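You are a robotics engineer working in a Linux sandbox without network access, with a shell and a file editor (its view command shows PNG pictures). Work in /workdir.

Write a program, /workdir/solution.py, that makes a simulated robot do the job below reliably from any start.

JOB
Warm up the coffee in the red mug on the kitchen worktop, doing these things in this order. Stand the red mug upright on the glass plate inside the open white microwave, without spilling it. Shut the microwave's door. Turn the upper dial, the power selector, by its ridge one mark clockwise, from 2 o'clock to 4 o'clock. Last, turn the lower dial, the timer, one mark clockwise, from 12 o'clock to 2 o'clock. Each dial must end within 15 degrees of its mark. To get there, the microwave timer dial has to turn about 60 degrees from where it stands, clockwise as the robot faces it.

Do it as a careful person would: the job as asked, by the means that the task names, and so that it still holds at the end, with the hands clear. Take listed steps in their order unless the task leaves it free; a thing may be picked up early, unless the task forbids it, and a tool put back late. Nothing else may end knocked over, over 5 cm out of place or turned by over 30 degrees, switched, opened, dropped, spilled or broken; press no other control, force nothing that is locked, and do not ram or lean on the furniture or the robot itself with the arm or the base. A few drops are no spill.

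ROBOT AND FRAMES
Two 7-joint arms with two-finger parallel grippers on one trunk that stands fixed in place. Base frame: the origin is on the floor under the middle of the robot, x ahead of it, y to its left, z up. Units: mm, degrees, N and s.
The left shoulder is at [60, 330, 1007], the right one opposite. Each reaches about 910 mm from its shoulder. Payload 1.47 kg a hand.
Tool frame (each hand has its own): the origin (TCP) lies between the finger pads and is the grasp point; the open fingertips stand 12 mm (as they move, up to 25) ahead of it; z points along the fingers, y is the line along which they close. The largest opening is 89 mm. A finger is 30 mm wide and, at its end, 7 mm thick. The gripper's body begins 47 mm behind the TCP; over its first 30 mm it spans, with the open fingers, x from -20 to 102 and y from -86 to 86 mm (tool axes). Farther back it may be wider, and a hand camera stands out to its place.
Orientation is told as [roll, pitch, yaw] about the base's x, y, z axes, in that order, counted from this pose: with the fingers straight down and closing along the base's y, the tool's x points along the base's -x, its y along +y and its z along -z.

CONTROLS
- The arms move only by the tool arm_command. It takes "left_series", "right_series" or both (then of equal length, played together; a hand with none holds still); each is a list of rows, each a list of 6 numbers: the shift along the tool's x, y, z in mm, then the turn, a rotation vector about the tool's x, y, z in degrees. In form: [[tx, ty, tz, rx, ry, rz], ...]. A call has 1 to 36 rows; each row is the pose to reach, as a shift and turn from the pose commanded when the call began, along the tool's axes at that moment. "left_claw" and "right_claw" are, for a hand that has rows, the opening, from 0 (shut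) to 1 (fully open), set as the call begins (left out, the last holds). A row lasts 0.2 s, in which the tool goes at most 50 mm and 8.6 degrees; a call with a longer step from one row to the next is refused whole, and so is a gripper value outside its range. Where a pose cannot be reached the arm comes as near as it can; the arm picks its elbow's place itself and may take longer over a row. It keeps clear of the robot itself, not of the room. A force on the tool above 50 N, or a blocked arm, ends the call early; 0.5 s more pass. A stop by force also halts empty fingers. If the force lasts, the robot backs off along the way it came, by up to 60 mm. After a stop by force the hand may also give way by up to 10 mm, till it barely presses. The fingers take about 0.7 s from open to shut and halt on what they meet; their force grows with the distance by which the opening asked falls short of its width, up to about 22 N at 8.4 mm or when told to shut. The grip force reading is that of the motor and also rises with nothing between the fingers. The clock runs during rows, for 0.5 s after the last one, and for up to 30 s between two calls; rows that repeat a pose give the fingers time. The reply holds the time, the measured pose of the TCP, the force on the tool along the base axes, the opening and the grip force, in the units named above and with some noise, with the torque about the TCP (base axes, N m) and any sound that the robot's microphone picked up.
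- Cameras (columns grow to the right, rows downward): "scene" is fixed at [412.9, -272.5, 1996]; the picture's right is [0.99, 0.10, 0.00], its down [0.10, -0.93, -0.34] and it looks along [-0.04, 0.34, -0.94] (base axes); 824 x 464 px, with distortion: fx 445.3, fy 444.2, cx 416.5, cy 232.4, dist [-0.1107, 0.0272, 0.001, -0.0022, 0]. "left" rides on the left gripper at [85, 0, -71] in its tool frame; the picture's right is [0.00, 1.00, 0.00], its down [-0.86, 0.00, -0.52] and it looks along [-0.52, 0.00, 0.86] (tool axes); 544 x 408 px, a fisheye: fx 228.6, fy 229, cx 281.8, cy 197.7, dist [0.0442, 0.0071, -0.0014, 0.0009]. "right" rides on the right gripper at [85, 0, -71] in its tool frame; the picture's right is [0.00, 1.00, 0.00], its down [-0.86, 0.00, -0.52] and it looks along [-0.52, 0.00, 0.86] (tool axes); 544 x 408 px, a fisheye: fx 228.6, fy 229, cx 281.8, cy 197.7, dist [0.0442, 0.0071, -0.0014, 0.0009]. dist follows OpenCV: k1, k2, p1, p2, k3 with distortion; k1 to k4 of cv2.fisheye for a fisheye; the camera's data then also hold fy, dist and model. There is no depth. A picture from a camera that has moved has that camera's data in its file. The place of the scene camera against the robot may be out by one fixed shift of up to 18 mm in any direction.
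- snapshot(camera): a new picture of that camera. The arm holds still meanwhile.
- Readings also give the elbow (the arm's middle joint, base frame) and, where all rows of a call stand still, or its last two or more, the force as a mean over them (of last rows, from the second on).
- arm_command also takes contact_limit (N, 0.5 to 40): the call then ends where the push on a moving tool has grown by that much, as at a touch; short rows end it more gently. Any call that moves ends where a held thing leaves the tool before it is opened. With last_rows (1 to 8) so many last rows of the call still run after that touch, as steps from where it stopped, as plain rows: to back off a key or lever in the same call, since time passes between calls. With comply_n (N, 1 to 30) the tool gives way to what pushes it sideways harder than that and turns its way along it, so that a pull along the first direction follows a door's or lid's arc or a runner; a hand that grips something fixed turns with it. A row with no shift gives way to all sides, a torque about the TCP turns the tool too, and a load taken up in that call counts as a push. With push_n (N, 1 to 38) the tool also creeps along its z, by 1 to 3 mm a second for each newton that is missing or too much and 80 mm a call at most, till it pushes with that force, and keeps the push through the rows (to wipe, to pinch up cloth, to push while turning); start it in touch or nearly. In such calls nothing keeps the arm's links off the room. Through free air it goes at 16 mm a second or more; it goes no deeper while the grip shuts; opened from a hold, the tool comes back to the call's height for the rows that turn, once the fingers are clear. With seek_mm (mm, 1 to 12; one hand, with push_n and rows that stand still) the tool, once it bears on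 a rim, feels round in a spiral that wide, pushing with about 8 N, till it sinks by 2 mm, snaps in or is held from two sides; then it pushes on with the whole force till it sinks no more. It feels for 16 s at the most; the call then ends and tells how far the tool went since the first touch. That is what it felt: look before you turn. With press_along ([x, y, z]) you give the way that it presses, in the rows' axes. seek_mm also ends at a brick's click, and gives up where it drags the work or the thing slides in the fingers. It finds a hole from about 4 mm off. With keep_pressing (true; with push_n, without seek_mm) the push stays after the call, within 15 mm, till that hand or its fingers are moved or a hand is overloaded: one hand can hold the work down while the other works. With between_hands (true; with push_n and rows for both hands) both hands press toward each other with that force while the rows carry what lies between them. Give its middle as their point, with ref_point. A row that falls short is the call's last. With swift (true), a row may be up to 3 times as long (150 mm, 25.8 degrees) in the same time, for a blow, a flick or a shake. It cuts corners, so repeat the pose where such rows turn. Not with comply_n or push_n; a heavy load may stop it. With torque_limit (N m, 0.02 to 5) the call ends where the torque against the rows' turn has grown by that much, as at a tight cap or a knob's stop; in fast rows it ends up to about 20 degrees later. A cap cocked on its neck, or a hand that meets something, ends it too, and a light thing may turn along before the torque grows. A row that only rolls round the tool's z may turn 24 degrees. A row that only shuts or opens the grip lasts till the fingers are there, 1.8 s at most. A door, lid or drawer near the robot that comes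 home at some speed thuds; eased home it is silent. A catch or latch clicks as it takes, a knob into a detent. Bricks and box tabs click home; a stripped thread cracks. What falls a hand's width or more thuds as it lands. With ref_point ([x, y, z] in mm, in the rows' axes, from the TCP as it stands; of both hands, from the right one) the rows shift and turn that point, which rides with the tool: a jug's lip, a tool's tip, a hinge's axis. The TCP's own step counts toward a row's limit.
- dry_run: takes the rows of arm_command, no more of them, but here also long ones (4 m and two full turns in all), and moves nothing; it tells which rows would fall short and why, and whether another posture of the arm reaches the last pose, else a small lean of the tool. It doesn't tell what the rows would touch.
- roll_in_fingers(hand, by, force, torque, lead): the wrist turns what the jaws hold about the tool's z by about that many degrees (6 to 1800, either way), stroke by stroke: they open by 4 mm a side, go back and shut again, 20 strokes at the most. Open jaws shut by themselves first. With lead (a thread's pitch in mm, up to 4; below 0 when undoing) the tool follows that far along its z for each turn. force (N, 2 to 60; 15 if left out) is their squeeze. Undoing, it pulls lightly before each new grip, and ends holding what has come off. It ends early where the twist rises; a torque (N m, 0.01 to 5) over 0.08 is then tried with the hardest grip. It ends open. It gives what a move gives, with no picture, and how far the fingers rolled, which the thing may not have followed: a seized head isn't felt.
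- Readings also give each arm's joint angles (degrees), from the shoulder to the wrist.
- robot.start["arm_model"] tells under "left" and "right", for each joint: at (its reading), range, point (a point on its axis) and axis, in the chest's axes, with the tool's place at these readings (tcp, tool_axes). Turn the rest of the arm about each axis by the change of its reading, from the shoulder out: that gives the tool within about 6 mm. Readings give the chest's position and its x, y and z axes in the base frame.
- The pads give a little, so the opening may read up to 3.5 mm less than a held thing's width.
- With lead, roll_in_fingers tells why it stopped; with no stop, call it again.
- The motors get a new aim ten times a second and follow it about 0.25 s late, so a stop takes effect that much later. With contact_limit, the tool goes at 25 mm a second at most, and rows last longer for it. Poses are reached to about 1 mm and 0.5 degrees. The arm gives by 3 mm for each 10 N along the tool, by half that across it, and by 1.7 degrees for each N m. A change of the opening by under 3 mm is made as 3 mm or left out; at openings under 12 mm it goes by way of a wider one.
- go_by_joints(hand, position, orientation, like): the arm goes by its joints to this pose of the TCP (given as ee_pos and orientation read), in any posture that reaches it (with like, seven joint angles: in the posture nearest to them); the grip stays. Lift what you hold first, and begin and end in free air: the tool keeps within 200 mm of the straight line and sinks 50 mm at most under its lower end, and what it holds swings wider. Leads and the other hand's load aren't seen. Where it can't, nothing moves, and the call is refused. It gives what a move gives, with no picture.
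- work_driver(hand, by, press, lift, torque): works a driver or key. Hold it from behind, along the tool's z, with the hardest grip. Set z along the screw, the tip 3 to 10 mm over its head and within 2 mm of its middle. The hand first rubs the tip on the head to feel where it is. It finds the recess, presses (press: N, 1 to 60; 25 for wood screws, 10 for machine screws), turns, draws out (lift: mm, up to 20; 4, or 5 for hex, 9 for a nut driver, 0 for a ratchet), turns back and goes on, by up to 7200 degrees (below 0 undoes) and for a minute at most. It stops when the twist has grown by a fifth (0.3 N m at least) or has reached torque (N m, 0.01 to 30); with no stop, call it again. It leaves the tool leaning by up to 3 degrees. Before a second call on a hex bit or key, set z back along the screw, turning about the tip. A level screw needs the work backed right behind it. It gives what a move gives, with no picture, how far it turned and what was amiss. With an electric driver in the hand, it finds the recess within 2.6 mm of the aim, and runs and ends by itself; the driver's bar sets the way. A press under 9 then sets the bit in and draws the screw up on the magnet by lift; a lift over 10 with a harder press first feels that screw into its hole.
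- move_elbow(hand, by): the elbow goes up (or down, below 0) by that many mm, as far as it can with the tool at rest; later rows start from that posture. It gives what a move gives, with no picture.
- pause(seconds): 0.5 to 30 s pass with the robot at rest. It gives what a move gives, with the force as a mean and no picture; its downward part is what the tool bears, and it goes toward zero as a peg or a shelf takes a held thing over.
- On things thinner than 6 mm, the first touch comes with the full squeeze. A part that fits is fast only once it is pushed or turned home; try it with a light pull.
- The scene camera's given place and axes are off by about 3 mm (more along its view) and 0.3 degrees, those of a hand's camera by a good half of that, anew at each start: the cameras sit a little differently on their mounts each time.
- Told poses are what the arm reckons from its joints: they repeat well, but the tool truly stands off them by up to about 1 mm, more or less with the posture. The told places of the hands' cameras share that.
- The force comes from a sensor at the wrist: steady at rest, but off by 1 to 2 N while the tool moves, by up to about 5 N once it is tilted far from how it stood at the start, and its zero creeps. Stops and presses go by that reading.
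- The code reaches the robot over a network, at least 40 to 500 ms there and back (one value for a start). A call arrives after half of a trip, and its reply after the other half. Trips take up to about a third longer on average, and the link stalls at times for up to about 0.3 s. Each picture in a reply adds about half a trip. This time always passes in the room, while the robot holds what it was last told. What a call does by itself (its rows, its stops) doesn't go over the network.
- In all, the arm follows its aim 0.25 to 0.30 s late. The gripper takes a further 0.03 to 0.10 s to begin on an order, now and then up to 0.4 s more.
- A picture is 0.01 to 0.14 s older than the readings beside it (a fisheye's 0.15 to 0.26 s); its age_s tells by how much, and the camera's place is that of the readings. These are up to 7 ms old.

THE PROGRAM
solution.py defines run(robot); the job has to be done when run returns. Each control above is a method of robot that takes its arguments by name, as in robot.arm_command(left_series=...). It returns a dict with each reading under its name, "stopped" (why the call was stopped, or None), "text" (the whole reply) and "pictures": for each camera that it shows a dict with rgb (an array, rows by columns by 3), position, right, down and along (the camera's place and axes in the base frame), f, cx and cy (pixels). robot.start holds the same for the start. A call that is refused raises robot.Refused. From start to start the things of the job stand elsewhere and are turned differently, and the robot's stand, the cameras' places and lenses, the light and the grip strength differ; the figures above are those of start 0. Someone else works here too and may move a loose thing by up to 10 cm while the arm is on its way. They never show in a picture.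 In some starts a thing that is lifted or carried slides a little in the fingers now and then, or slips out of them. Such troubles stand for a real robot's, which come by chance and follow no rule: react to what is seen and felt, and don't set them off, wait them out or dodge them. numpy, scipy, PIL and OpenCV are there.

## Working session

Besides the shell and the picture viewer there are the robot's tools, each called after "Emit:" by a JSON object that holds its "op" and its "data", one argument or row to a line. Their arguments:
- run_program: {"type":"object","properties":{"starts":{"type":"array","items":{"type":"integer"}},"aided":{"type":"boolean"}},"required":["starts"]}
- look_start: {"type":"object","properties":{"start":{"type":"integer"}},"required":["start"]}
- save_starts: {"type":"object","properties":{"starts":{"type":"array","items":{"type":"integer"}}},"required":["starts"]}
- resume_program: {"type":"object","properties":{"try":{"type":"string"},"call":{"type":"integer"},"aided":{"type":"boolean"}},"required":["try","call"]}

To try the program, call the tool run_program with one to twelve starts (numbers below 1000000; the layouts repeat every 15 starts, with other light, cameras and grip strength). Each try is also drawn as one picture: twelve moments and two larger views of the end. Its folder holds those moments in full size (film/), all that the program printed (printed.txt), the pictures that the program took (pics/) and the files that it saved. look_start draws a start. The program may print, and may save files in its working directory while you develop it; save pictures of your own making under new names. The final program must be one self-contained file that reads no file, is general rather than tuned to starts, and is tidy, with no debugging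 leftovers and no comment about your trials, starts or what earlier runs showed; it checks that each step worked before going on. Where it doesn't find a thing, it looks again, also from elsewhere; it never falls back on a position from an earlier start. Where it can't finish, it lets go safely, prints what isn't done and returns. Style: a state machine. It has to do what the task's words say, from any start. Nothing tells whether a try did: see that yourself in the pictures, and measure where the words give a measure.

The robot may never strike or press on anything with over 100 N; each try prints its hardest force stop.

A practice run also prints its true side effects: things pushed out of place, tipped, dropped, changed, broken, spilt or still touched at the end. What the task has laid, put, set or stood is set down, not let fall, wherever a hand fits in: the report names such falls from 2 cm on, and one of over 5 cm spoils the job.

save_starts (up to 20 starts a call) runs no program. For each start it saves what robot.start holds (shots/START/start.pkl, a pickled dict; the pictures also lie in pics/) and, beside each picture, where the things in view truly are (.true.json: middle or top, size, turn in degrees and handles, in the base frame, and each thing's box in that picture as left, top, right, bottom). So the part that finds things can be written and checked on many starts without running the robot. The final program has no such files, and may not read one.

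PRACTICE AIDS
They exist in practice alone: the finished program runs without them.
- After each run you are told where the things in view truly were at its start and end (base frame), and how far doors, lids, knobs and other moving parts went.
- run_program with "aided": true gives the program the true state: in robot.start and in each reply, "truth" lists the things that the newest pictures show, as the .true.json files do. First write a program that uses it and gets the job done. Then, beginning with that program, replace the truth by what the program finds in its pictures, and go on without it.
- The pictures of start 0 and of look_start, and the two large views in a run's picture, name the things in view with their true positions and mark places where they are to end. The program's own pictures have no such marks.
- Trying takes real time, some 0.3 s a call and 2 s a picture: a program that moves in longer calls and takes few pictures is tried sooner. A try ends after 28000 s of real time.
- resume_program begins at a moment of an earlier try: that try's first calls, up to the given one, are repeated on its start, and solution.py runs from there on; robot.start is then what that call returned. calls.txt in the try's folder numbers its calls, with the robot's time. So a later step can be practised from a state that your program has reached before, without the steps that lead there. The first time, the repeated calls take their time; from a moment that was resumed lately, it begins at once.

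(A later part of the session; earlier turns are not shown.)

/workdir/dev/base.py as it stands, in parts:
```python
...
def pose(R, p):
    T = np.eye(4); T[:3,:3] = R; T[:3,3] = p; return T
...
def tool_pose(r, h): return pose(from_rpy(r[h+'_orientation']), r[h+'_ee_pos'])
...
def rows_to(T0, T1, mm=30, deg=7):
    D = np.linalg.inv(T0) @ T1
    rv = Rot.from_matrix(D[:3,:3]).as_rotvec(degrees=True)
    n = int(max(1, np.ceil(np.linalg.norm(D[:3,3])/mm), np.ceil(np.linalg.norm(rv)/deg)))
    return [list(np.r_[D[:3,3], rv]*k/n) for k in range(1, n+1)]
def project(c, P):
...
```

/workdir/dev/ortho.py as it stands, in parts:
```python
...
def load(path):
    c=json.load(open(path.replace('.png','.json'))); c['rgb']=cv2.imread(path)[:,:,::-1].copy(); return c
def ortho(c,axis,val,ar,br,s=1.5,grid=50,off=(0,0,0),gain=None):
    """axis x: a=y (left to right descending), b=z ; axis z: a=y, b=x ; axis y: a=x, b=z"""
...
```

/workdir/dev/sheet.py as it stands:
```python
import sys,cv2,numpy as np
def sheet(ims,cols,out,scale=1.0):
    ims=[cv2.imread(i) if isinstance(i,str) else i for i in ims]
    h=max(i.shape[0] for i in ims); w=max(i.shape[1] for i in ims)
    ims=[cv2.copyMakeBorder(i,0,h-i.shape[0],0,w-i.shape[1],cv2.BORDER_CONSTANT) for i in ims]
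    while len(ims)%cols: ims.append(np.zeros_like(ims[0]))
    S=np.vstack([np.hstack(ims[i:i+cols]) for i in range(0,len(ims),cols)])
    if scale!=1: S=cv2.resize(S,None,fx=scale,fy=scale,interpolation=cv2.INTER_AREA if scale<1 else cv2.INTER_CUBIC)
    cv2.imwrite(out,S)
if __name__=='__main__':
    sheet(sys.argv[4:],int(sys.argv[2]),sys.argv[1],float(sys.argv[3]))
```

View /tmp/a.png

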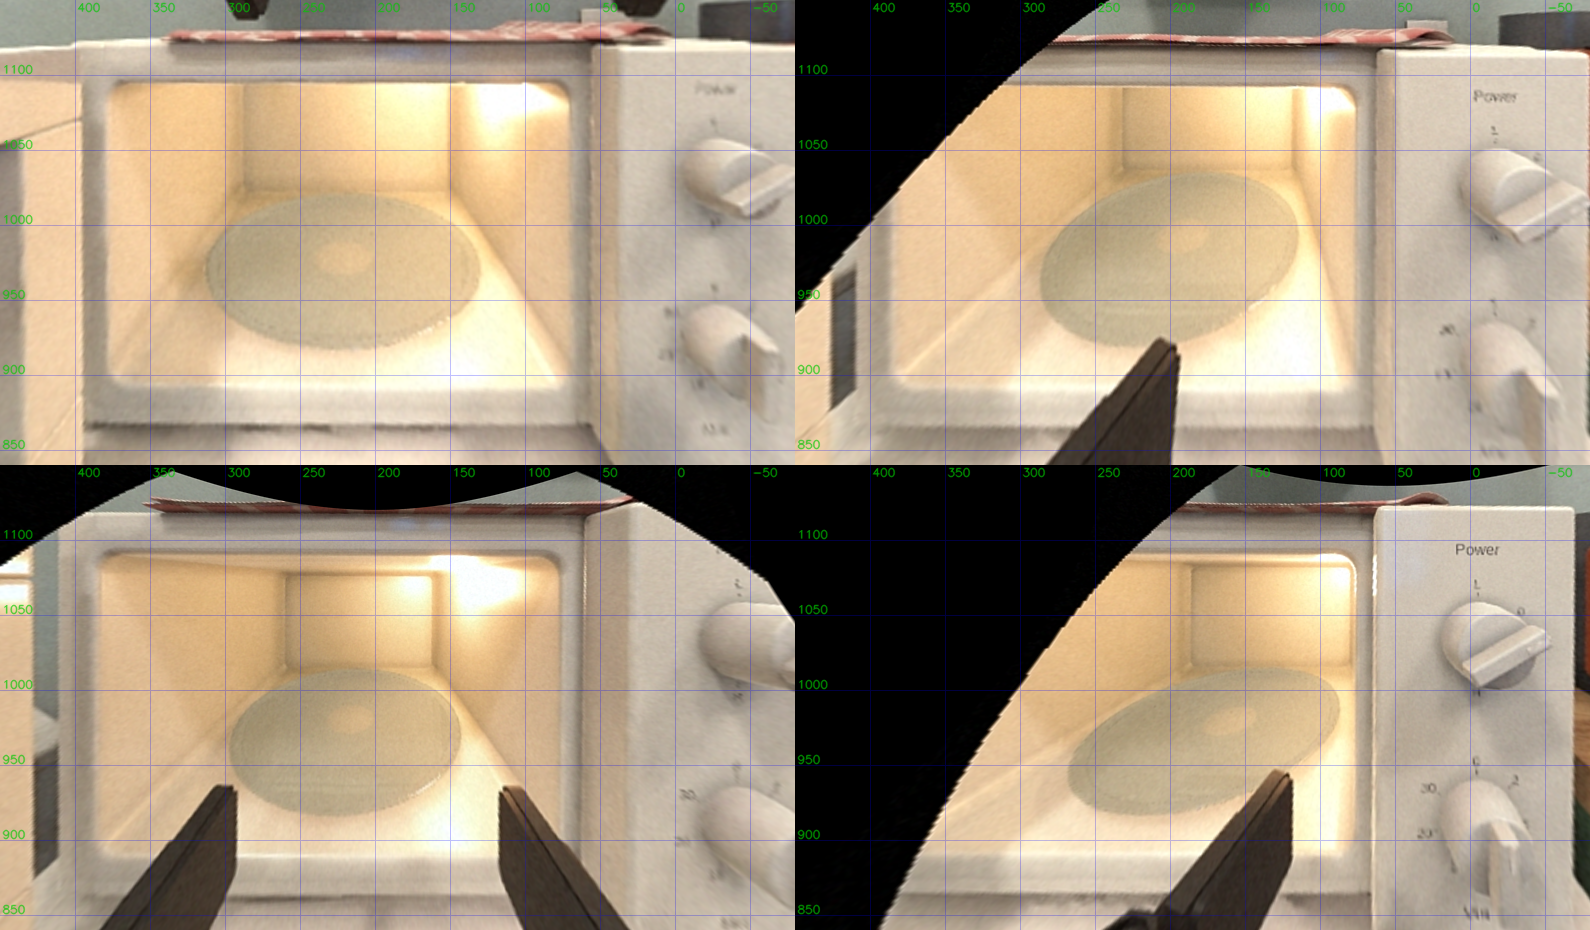

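View /tmp/b.png

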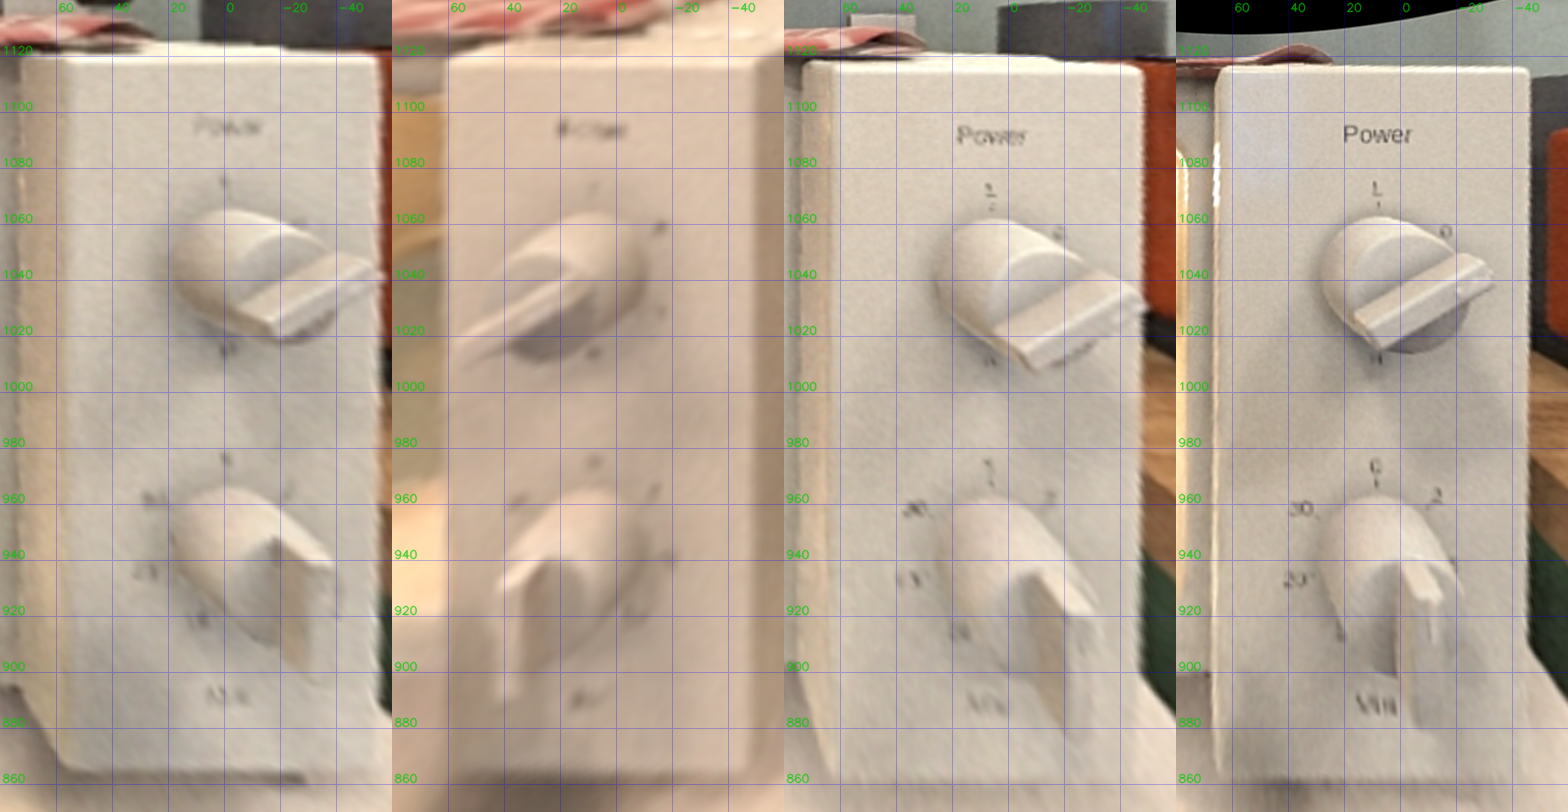

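```bash
cd /workdir/dev && cat > kin.py <<'E'
from base import *
def axis_rot(a, t):
    K = np.array([[0,-a[2],a[1]],[a[2],0,-a[0]],[-a[1],a[0],0]])
    return np.eye(3)+np.sin(t)*K+(1-np.cos(t))*K@K
class Arm:
    def __init__(s, start, h):
        m = start['arm_model'][h]; C = np.array(start['chest axes']).T; c = np.array(start['chest position'])
        s.q0 = np.radians(m['at']); s.lim = np.radians(m['range'])
        s.pt = np.array(m['point'])@C.T+c; s.ax = np.array(m['axis'])@C.T; s.ax /= np.linalg.norm(s.ax,axis=1,keepdims=True)
        s.T0 = pose(Rot.from_matrix(C@np.array(m['tool_axes']).T).as_matrix(), C@np.array(m['tcp'])+c)
    def fk(s, q):
        R = np.eye(3); t = np.zeros(3); P=[]; A=[]
        for i in range(7):
            p = R@s.pt[i]+t; a = R@s.ax[i]; P.append(p); A.append(a)
            Q = axis_rot(a, q[i]-s.q0[i]); R = Q@R; t = Q@(t-p)+p
        return pose(R, t)@s.T0, np.array(P), np.array(A)
    def jac(s, q):
        T,P,A = s.fk(q); return T, np.vstack([np.cross(A, T[:3,3]-P).T/1000, A.T])
    def ik(s, T1, q, w=None, it=30, lam=1e-4):
        q = q.copy(); w = np.ones(7) if w is None else w
        for _ in range(it):
            T,J = s.jac(q); e = np.r_[(T1[:3,3]-T[:3,3])/1000, Rot.from_matrix(T1[:3,:3]@T[:3,:3].T).as_rotvec()]
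            if np.abs(e).max()<1e-4: break
            d = w*(J.T@np.linalg.solve((J*w)@J.T+lam*np.eye(6), e)); d *= min(1, .2/np.abs(d).max())
            q = np.clip(q+d, s.lim[:,0], s.lim[:,1])
        return q, np.abs(e).max()
def row_pose(r): return pose(Rot.from_rotvec(r[3:],degrees=True).as_matrix(), r[:3])
E
python3 - <<'E'
from kin import *
np.set_printoptions(precision=1,suppress=True,linewidth=150)
st=pickle.load(open('../shots/0/start.pkl','rb'))
A=Arm(st,'left'); print(A.fk(A.q0)[0], tool_pose(st,'left'))
for h in('left','right'):
  T,P,Ax=Arm(st,h).fk(np.zeros(7)); print(h,'zero',T,P,Ax,sep='\n')
seq=[[57.7, -26.2, -19.9, 95.0, -9.2, 109.5, -143.6],[50.8, -42.1, -17.0, 127.3, -37.4, 62.7, -137.0],[51.5, -36.0, -29.0, 136.3, -47.8, 32.5, -139.2],[58.0, -21.8, -14.4, 100.9, -26.2, 78.3, -136.2],None,[-20.4, -36.3, 44.5, 137.6, 62.9, 15.6, -41.5],[-50.9, -55.4, 76.2, 145.2, 162.2, 34.9, -112.6],[-70.1, -104.6, 92.9, 136.6, 175.1, 27.6, -71.0]]
for a,b in zip(seq,seq[1:]):
    if a is None or b is None: continue
    q=np.radians(a); T0=A.fk(q)[0]; T1=A.fk(np.radians(b))[0]
    for r in rows_to(T0,T1,10,2): q,e=A.ik(T0@row_pose(r),q)
    print(T1[:3,3],'pred',np.degrees(q),'true',np.array(b))
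E
```

```text
[[  -1.     0.     0.   336.9]
 [   0.     1.    -0.   199.2]
 [  -0.    -0.    -1.  1231.8]
 [   0.     0.     0.     1. ]] [[  -1.     0.     0.   337. ]
 [   0.     1.    -0.   199.2]
 [  -0.    -0.    -1.  1232. ]
 [   0.     0.     0.     1. ]]
left
zero
[[  -1.    -0.     0.   -41.1]
 [   0.    -1.    -0.   329.9]
 [   0.    -0.     1.  1889.2]
 [   0.     0.     0.     1. ]]
[[  60.   329.9 1006.9]
 [  60.   329.9 1006.9]
 [  60.   329.9 1299.9]
 [ 112.5  329.9 1299.9]
 [  35.   329.9 1642.4]
 [  35.   329.9 1642.4]
 [ -41.   329.9 1739.4]]
[[ 0.  0. -1.]
 [ 0.  1.  0.]
 [-0.  0. -1.]
 [ 0.  1.  0.]
 [-0.  0. -1.]
 [ 0.  1.  0.]
 [-0.  0. -1.]]
right
zero
[[  -1.    -0.    -0.   -41.4]
 [   0.    -1.     0.  -330.1]
 [  -0.     0.     1.  1889.3]
 [   0.     0.     0.     1. ]]
[[  59.8 -330.1 1006.9]
 [  59.8 -330.1 1006.9]
 [  59.8 -330.1 1299.9]
 [ 112.2 -330.1 1299.9]
 [  34.8 -330.1 1642.4]
 [  34.8 -330.1 1642.4]
 [ -41.3 -330.1 1739.5]]
[[ 0.  0.  1.]
 [ 0.  1.  0.]
 [ 0.  0.  1.]
 [ 0.  1. -0.]
 [ 0.  0.  1.]
 [ 0.  1. -0.]
 [-0.  0.  1.]]
[ 449.3  219.4 1200. ] pred [  51.5  -42.2  -17.4  127.3  -37.8   63.  -136.7] true [  50.8  -42.1  -17.   127.3  -37.4   62.7 -137. ]
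[ 520.4  199.1 1149.8] pred [  51.8  -36.1  -29.2  136.3  -48.1   32.6 -139. ] true [  51.5  -36.   -29.   136.3  -47.8   32.5 -139.2]
[ 448.7  118.8 1248.5] pred [  58.7  -21.9  -14.9  100.9  -26.5   78.4 -136. ] true [  58.   -21.8  -14.4  100.9  -26.2   78.3 -136.2]
[ 540.6  121.1 1030. ] pred [ -48.8  -48.5   74.1  144.6  164.9   32.9 -121.5] true [ -50.9  -55.4   76.2  145.2  162.2   34.9 -112.6]
[599.6 199.5 989.9] pred [ -70.1 -104.6   92.9  136.6  175.    27.6  -71. ] true [ -70.1 -104.6   92.9  136.6  175.1   27.6  -71. ]
```

```bash
cd /workdir/dev && cat >> ortho.py <<'E'
def truth(s):
    th={}
    for c in ['scene','left','right']:
        for t in json.load(open(f'/workdir/shots/{s}/pics/000_{c}.true.json'))['things']: th.setdefault(t['name'],t)
    return th
def offset(s): return np.array(truth(s)['microwave door']['pivot'])-[654,408,985]
def shot(s,c): return load(f'/workdir/shots/{s}/pics/000_{c}.png')
E
python3 - <<'E'
from ortho import *
P='../runs/002_start0/pics/'
ims=[ortho(shot(12,'scene'),'z',910,(100,-750),(1100,400),.9,off=offset(12)), ortho(load(P+'003_right.png'),'z',910,(100,-750),(1100,400),.9)]
ims+=[ortho(shot(12,'scene'),'z',858,(600,-250),(900,380),.9,off=offset(12)), ortho(shot(0,'left'),'z',858,(600,-250),(900,380),.9)]
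sheet(ims,2,'/tmp/a.png')
E
```

```text
(no output)
```

View /tmp/a.png

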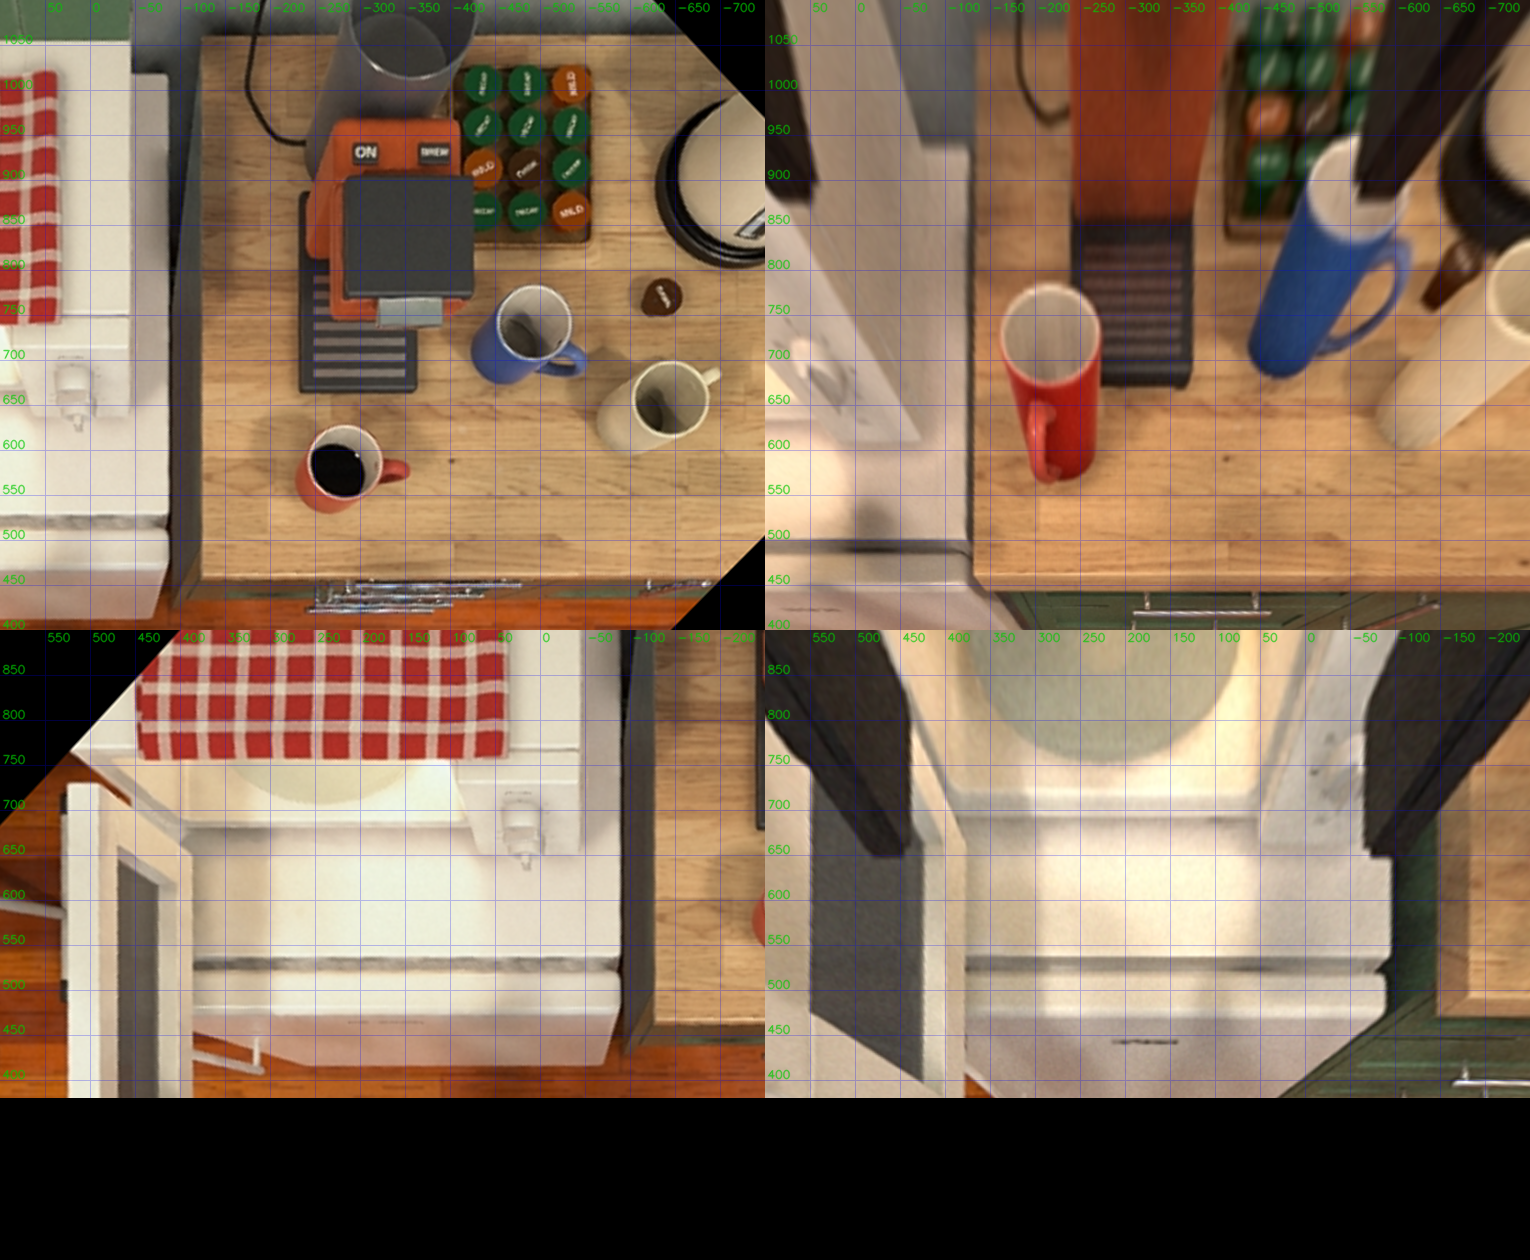

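```bash
cd /workdir/dev && python3 - <<'E'
from ortho import *
from kin import *
ims=[]
acc=[]
for s in range(15):
    st=pickle.load(open(f'../shots/{s}/start.pkl','rb'))
    for h in('left','right'):
        c=st['pictures'][h]; T=tool_pose(st,h); Ti=np.linalg.inv(T)
        if s<3: print(s,h,np.round(Ti[:3,:3]@c['position']+Ti[:3,3],2),np.round(Ti[:3,:3]@c['along'],4),c['f'],c['cx'],c['cy'],c['dist'])
        acc.append(c['rgb'][:,:,::-1].astype(float))
        if s in (0,3,9) : ims.append(cv2.resize((255*(c['rgb'][215:385,60:500,::-1]/255.)**.6).astype(np.uint8),None,fx=1.8,fy=1.8,interpolation=cv2.INTER_CUBIC))
m=np.median(acc,0)
ims.append(cv2.resize((255*(m[215:385,60:500]/255.)**.6).astype(np.uint8),None,fx=1.8,fy=1.8,interpolation=cv2.INTER_CUBIC))
c=load('../runs/002_start0/pics/021_left.png')
ims.append(cv2.resize((255*(c['rgb'][215:385,60:500,::-1]/255.)**.6).astype(np.uint8),None,fx=1.8,fy=1.8,interpolation=cv2.INTER_CUBIC))
sheet(ims,2,'/tmp/a.png')
E
```

```text
0 left [ 85.98   0.25 -69.95] [-0.5162 -0.0011  0.8565] 228.6 281.8 197.7 [ 0.0442  0.0071 -0.0014  0.0009]
0 right [ 85.4   0.  -70.8] [-0.517  -0.0014  0.8559] 228.6 281.8 197.7 [ 0.0442  0.0071 -0.0014  0.0009]
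1 left [ 84.5    0.65 -70.1 ] [-5.176e-01  8.000e-04  8.556e-01] 228.6 281.8 197.7 [ 0.0442  0.0071 -0.0014  0.0009]
1 right [ 84.68   0.25 -71.05] [-5.181e-01  3.000e-04  8.553e-01] 228.6 281.8 197.7 [ 0.0442  0.0071 -0.0014  0.0009]
2 left [ 86.    -0.45 -69.9 ] [-5.168e-01  3.000e-04  8.561e-01] 228.6 281.8 197.7 [ 0.0442  0.0071 -0.0014  0.0009]
2 right [ 85.5  -0.2 -71. ] [-5.167e-01 -4.000e-04  8.562e-01] 228.6 281.8 197.7 [ 0.0442  0.0071 -0.0014  0.0009]
```

View /tmp/a.png

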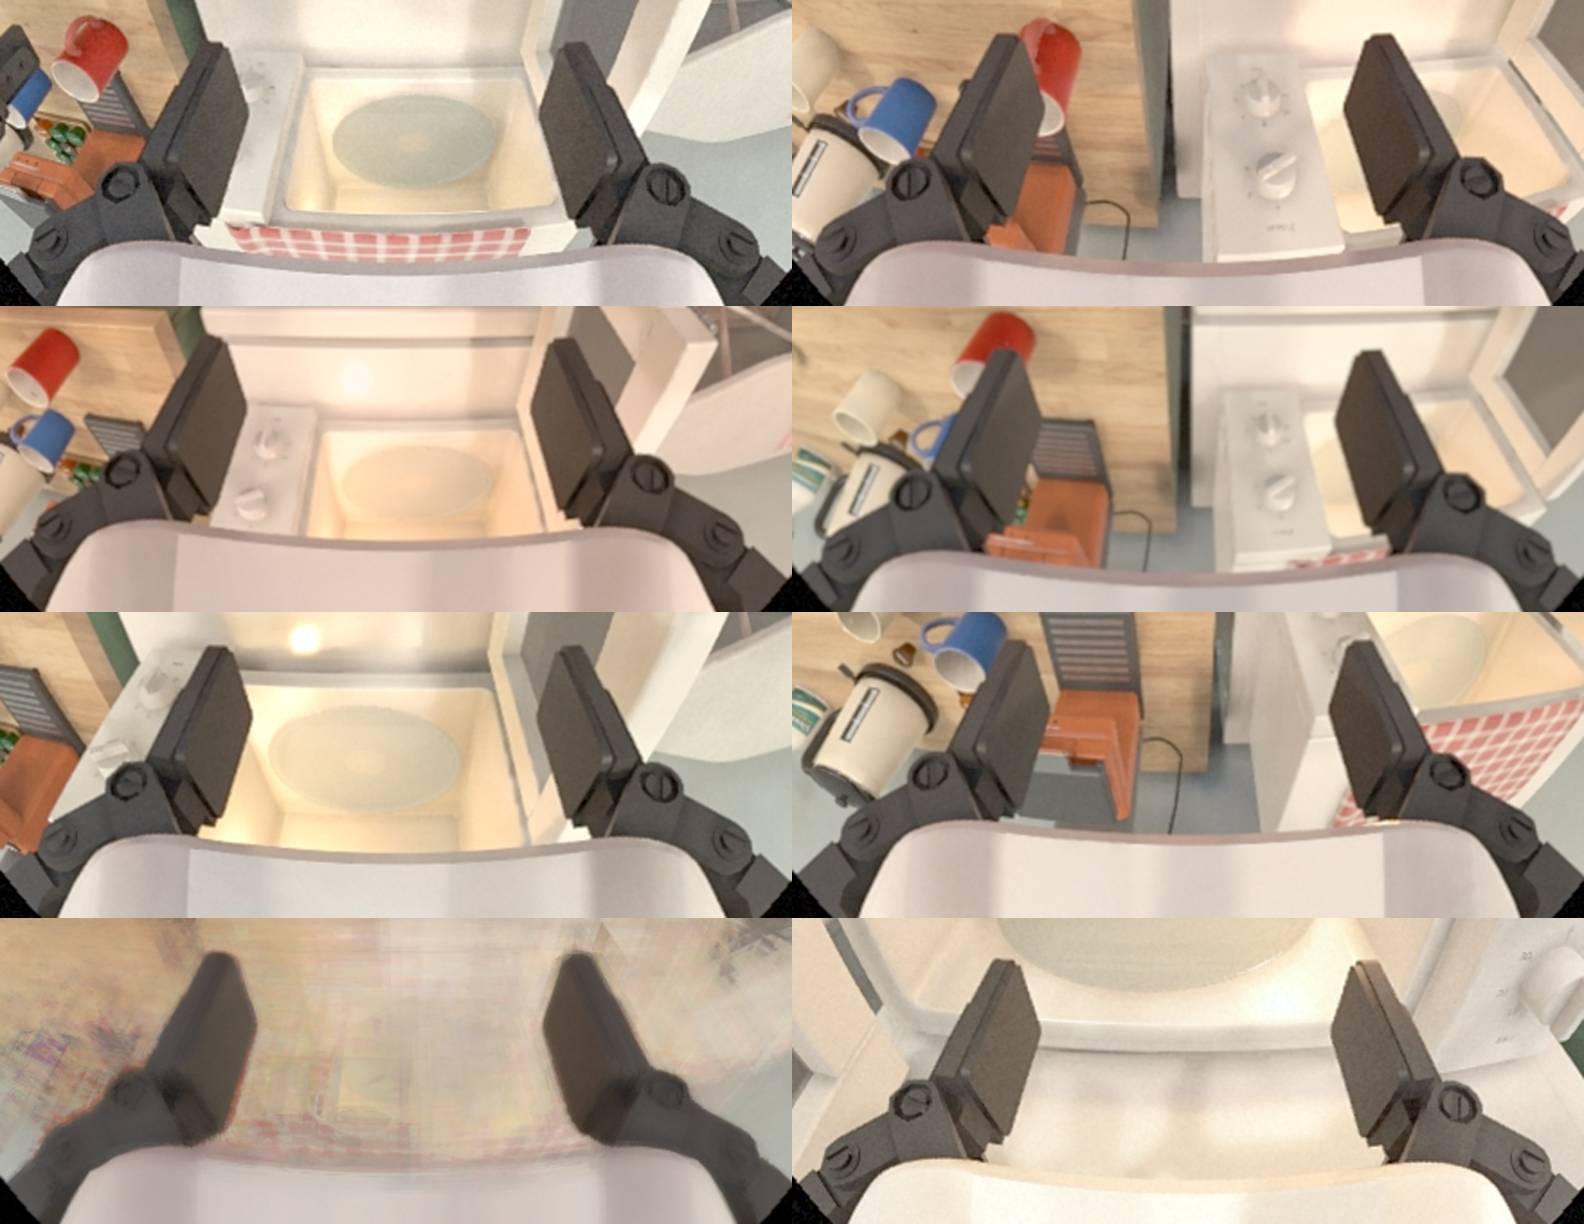

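```bash
cd /workdir/dev && cat > edges.py <<'E'
from ortho import *
from scipy.optimize import least_squares
from scipy.ndimage import map_coordinates, gaussian_filter1d
def seg(a,b,inward,n):
    a,b=np.asarray(a,float),np.asarray(b,float); t=(np.arange(n)[:,None]+.5)/n
    d=(b-a)/np.linalg.norm(b-a)
    return np.stack([a+t*(b-a),np.tile(d,(n,1)),np.tile(np.asarray(inward,float),(n,1))],1)
def lum(rgb): return np.log(cv2.GaussianBlur(rgb.astype(np.float32).mean(2),(0,0),.6)+20)
def normals(c,E):
    p=project(c,E[:,0]); t=project(c,E[:,0]+E[:,1])-p; w=project(c,E[:,0]+E[:,2])-p
    n=np.stack([-t[:,1],t[:,0]],1); n/=np.linalg.norm(n,axis=1,keepdims=True)+1e-9
    return p,n*np.sign((n*w).sum(1))[:,None]
def search(img,p,n,reach,signed=True):
    s=np.arange(-reach-1,reach+1.01,.25); q=p[:,None]+s[None,:,None]*n[:,None]
    v=map_coordinates(img,[q[...,1],q[...,0]],order=1,mode='nearest')
    g=gaussian_filter1d(v,2.5,axis=1,order=1,mode='nearest')*4
    if not signed: g=np.abs(g)
    k=np.argmax(g*np.exp(-.5*(s/reach)**2),1)
    for _ in range(8):
        i=np.arange(len(k)); k=np.where(g[i,np.minimum(k+1,len(s)-1)]>g[i,k],k+1,np.where(g[i,np.maximum(k-1,0)]>g[i,k],k-1,k))
    return s[k],g[np.arange(len(k)),k]
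E
python3 - <<'E'
from edges import *
np.set_printoptions(precision=2,suppress=True,linewidth=150)
def model(w,hx=15,tz=12,hn=15):
    E=[]
    for s in(1,-1):
        y=s*w/2
        E+=[seg((hn-3,y,tz),(-hx+4,y,tz),(0,0,-1),14),seg((-hx,y,tz-4),(-hx,y,-18),(1,0,0),14),seg((hn,y+s*1.5,tz),(hn,y+s*5,tz),(0,0,-1),4)]
    return np.concatenate(E)
def local(c,T):
    Ti=np.linalg.inv(T); c=dict(c); c['position']=Ti[:3,:3]@c['position']+Ti[:3,3]
    for k in('right','down','along'): c[k]=Ti[:3,:3]@c[k]
    return c
res=[];ims=[];R=[]
for s in range(15):
    st=pickle.load(open(f'../shots/{s}/start.pkl','rb'))
    for h in('left','right'):
        c=local(st['pictures'][h],tool_pose(st,h)); img=-np.sqrt(cv2.GaussianBlur(c['rgb'].astype(np.float32).mean(2),(0,0),.6)); E=model(st[h+'_width'])
        x=np.zeros(3)
        for reach in(12,8,4,2,2):
            Ex=E.copy(); Ex[:,0]-=x; p,n=normals(c,Ex); d,g=search(img,p,n,reach); q=p+d[:,None]*n; w=np.clip(g/1.0,0,1)
            f=lambda x: np.r_[w*((project(c,E[:,0]-x)-q)*n).sum(1),x/4]
            x=least_squares(f,x,loss='cauchy',f_scale=max(.5,reach/4)).x
        r=f(x)[:-3]; R.append(r)
        res.append(x); print(s,h,x,'rms',np.median(np.abs(r)).round(2),np.median(g).round(2))
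        if s in(0,3):
            im=cv2.resize(c['rgb'][220:350,130:430,::-1],None,fx=2.6,fy=2.6,interpolation=cv2.INTER_CUBIC)
            for u in project(c,E[:,0]-x): cv2.circle(im,tuple(np.round((u-[130,220]+.5)*2.6-.5).astype(int)),1,(0,255,0),-1)
            ims.append(im)
print(np.mean(res,0),np.std(res,0)); print(np.median(R,0)); sheet(ims,2,'/tmp/a.png')
E
```

```text
0 left [-1.65  1.88  3.75] rms 0.26 2.53
0 right [-5.14 -0.56  6.19] rms 0.2 2.49
1 left [-1.99 -0.67  2.89] rms 0.21 2.28
1 right [-1.96  1.54  2.66] rms 0.03 2.21
2 left [-5.77 -0.42  5.4 ] rms 0.26 1.96
2 right [-0.12  2.06  0.63] rms 0.26 2.43
3 left [-2.36  3.05 -0.95] rms 0.22 2.48
3 right [-1.99  0.48  5.43] rms 0.11 2.0
4 left [-1.13  1.96 -0.91] rms 0.17 1.95
4 right [-1.28 -1.03  1.19] rms 0.23 1.78
5 left [-0.64  0.27  0.98] rms 0.22 1.79
5 right [-1.04  0.59  2.09] rms 0.1 1.27
6 left [-0.27 -2.28  0.6 ] rms 0.24 2.08
6 right [-0.89 -1.34  2.74] rms 0.08 2.09
7 left [-0.73 -0.23 -0.44] rms 0.17 2.43
7 right [-0.91  0.81  3.97] rms 0.21 1.62
8 left [-2.55 -2.16  2.81] rms 0.01 2.4
8 right [-0.39  0.99  1.86] rms 0.23 2.02
9 left [-1.55  1.15 -0.11] rms 0.24 1.87
9 right [-0.26  0.54 -1.8 ] rms 0.23 1.92
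10 left [-1.01  1.23  0.55] rms 0.02 2.3
10 right [-1.83 -0.2   4.56] rms 0.16 1.55
11 left [0.87 1.33 0.98] rms 0.03 1.79
11 right [-2.79  1.03  3.22] rms 0.22 2.08
12 left [-0.32  1.63 -1.17] rms 0.21 1.68
12 right [0.12 0.57 3.28] rms 0.2 2.55
13 left [ 0.81  0.42 -0.08] rms 0.22 3.01
13 right [-5.17  1.3   3.66] rms 0.25 1.85
14 left [-3.19 -0.41  3.9 ] rms 0.08 2.54
14 right [ 0.32 -1.28  1.61] rms 0.2 2.01
[-1.49  0.41  1.98] [1.63 1.25 2.09]
[ 0.16  0.09  0.11  0.06  0.06  0.12  0.12  0.18  0.02  0.04  0.04  0.07  0.07  0.04 -0.22 -0.22 -0.23 -0.23 -0.12 -0.04 -0.2  -0.21 -0.24 -0.13
 -0.23 -0.24 -0.22 -0.22 -1.19 -1.05 -0.99 -0.93  0.03  0.2   0.2   0.17  0.06  0.03  0.03  0.06  0.03  0.03  0.03  0.01 -0.01  0.02 -0.24 -0.24
 -0.23 -0.14 -0.12 -0.14 -0.14 -0.09 -0.09 -0.16 -0.04 -0.06 -0.02 -0.01 -0.77 -0.64 -0.54 -0.53]
```

View /tmp/a.png

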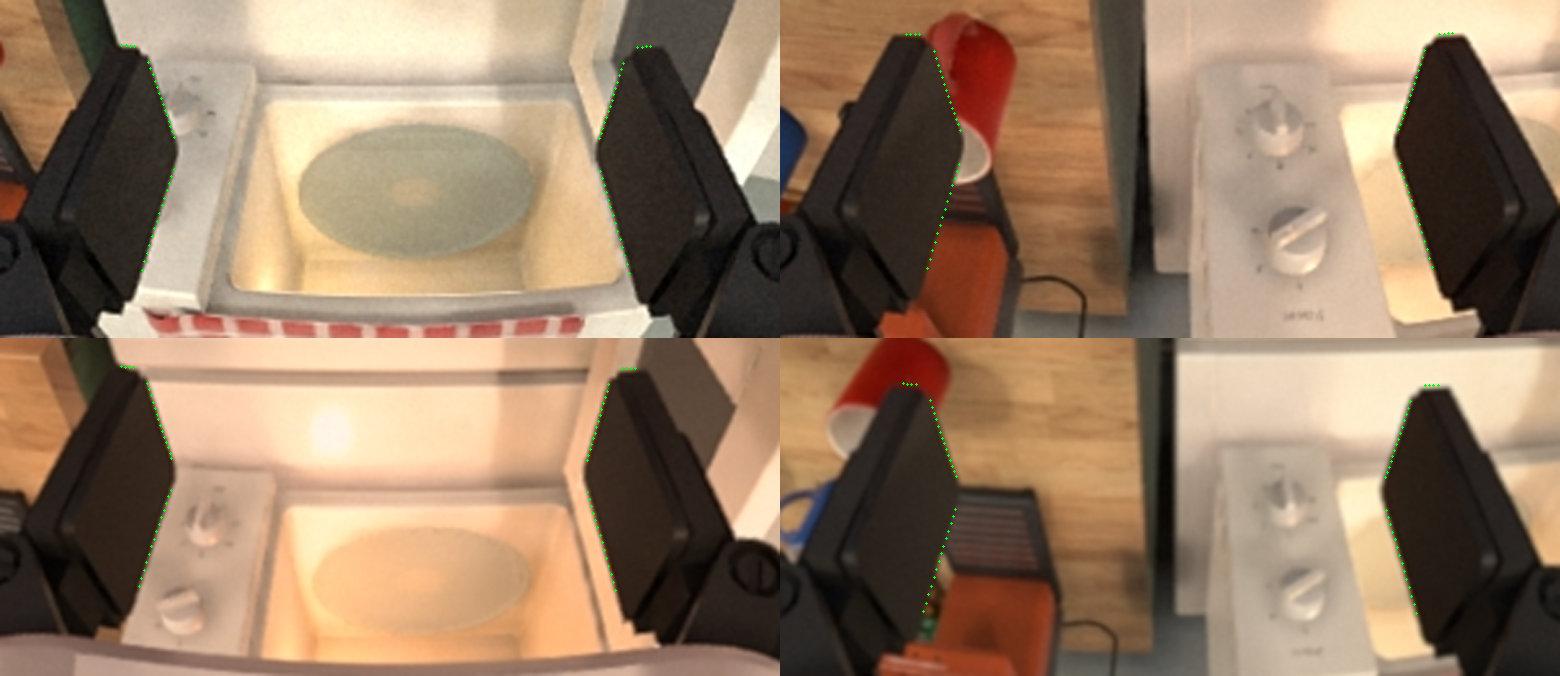

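```bash
cd /workdir/dev && cat > /tmp/ov.py <<'E'
import sys; sys.path.insert(0,'/workdir/dev')
from ortho import *
from kin import *
def draw(s,crop,sc):
    st=pickle.load(open(f'/workdir/shots/{s}/start.pkl','rb')); c=st['pictures']['scene']
    im=cv2.resize(c['rgb'][:,:,::-1],None,fx=sc,fy=sc,interpolation=cv2.INTER_CUBIC)
    pt=lambda P: tuple(np.round((project(c,P)+.5)*sc).astype(int))
    for h in('left','right'):
        A=Arm(st,h); T,P,Ax=A.fk(A.q0)
        for i in(1,3,5):
            cv2.line(im,pt(P[i]),pt(P[i]+100*Ax[i]),(0,0,255),1,cv2.LINE_AA); cv2.line(im,pt(P[i]),pt(P[i]-100*Ax[i]),(255,0,0),1,cv2.LINE_AA)
        for p in P: cv2.circle(im,pt(p),int(sc*c['f']*50/((p-c['position'])@c['along'])),(0,200,0),1,cv2.LINE_AA)
        for a,b in zip(P,list(P[1:])+[T[:3,3]]): cv2.line(im,pt(a),pt(b),(0,200,0),1,cv2.LINE_AA)
    return im[int(crop[1]*sc):int(crop[3]*sc),int(crop[0]*sc):int(crop[2]*sc)]
sheet([draw(4,(50,0,400,464),1.5),draw(10,(380,0,730,464),1.5),draw(0,(130,0,480,464),1.5)],3,'/tmp/a.png')
ims=[]
for s,h,ax in((5,'right','y'),(14,'right','y'),(9,'right','x'),(13,'left','y')):
    st=pickle.load(open(f'/workdir/shots/{s}/start.pkl','rb')); c=st['pictures']['scene']
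    ims.append(ortho(c,ax,0,(-130,110),(220,-40),1.6,20,off=np.array(st[h+'_ee_pos'])))
sheet(ims,4,'/tmp/b.png')
E
python3 /tmp/ov.py
```

```text
(no output)
```

View /tmp/a.png

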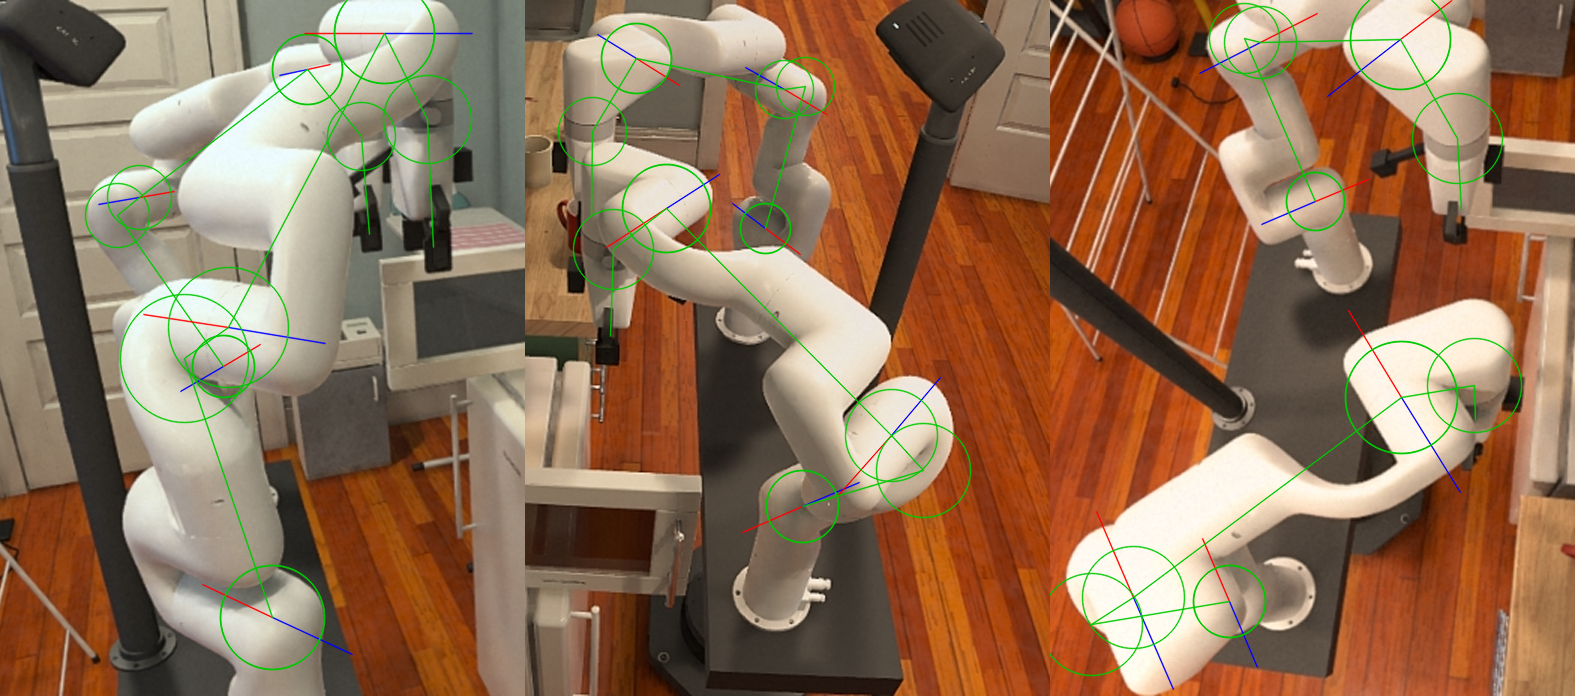

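View /tmp/b.png

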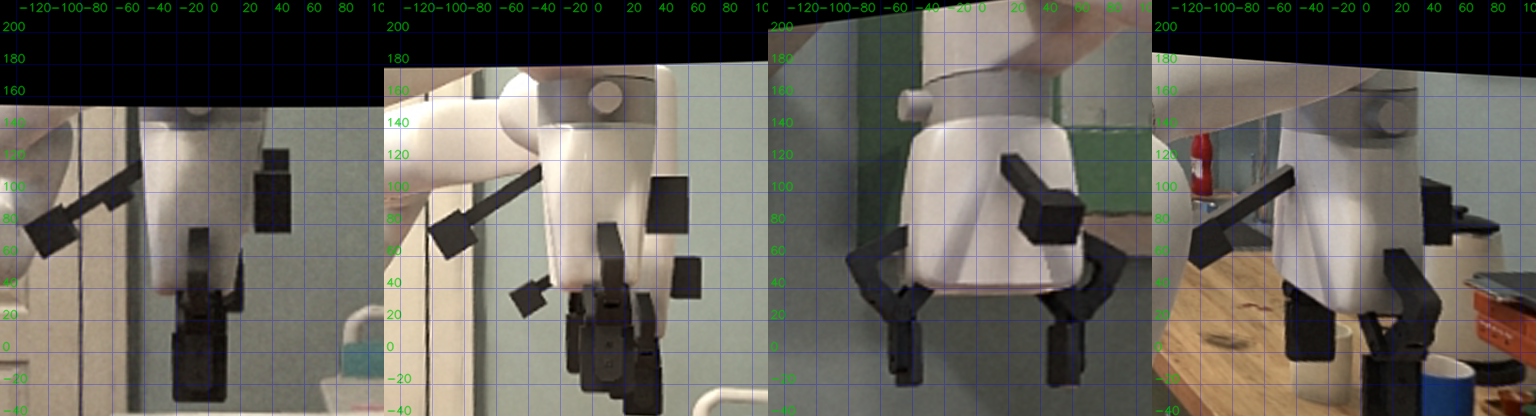

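```bash
cd /workdir/dev && cat > /tmp/ov2.py <<'E'
import sys; sys.path.insert(0,'/workdir/dev')
from ortho import *
room=dict(mw=(682,1040,-48,408,858,1120),panel=(654,682,-48,61,862,1120),door=(308,654,380,408,868,1116),fridge=(468,1020,-92,450,0,856),
 top=(465,1065,-1200,-130,870,910),tray=(665,810,-368,-232,910,935),head=(668,880,-368,-232,1050,1160),cab=(745,1065,-70,530,1400,1900),
 blue=(675,755,-545,-430,910,1005),cream=(595,690,-690,-570,910,1005),board=(600,1060,560,900,860,890),handle=(330,344,439,453,890,1090))
rob=dict(plat=(-170,160,-450,450,690,740),pole=(-140,-80,-30,30,740,1600),hd=(-170,-20,-80,80,1560,1700))
def box(im,c,b,off,col):
    x0,x1,y0,y1,z0,z1=b; V=np.array([[x,y,z] for x in(x0,x1) for y in(y0,y1) for z in(z0,z1)],float)+off
    for i in range(8):
        for k in(1,2,4):
            if not i&k:
                P=np.linspace(V[i],V[i|k],12); d=P-c['position']; ok=(d@c['along'])/np.linalg.norm(d,axis=1)>.62
                u=project(c,P)[ok]
                if len(u)>1: cv2.polylines(im,[np.round(u*16).astype(np.int32)],False,col,1,cv2.LINE_AA,4)
ims=[]
for s in(4,10,0,5,9,13):
    c=shot(s,'scene'); im=c['rgb'][:,:,::-1].copy()
    for b in room.values(): box(im,c,b,offset(s),(255,0,0))
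    for b in rob.values(): box(im,c,b,0,(0,255,0))
    ims.append(im)
sheet(ims,2,'/tmp/a.png')
E
python3 /tmp/ov2.py
```

```text
(no output)
```

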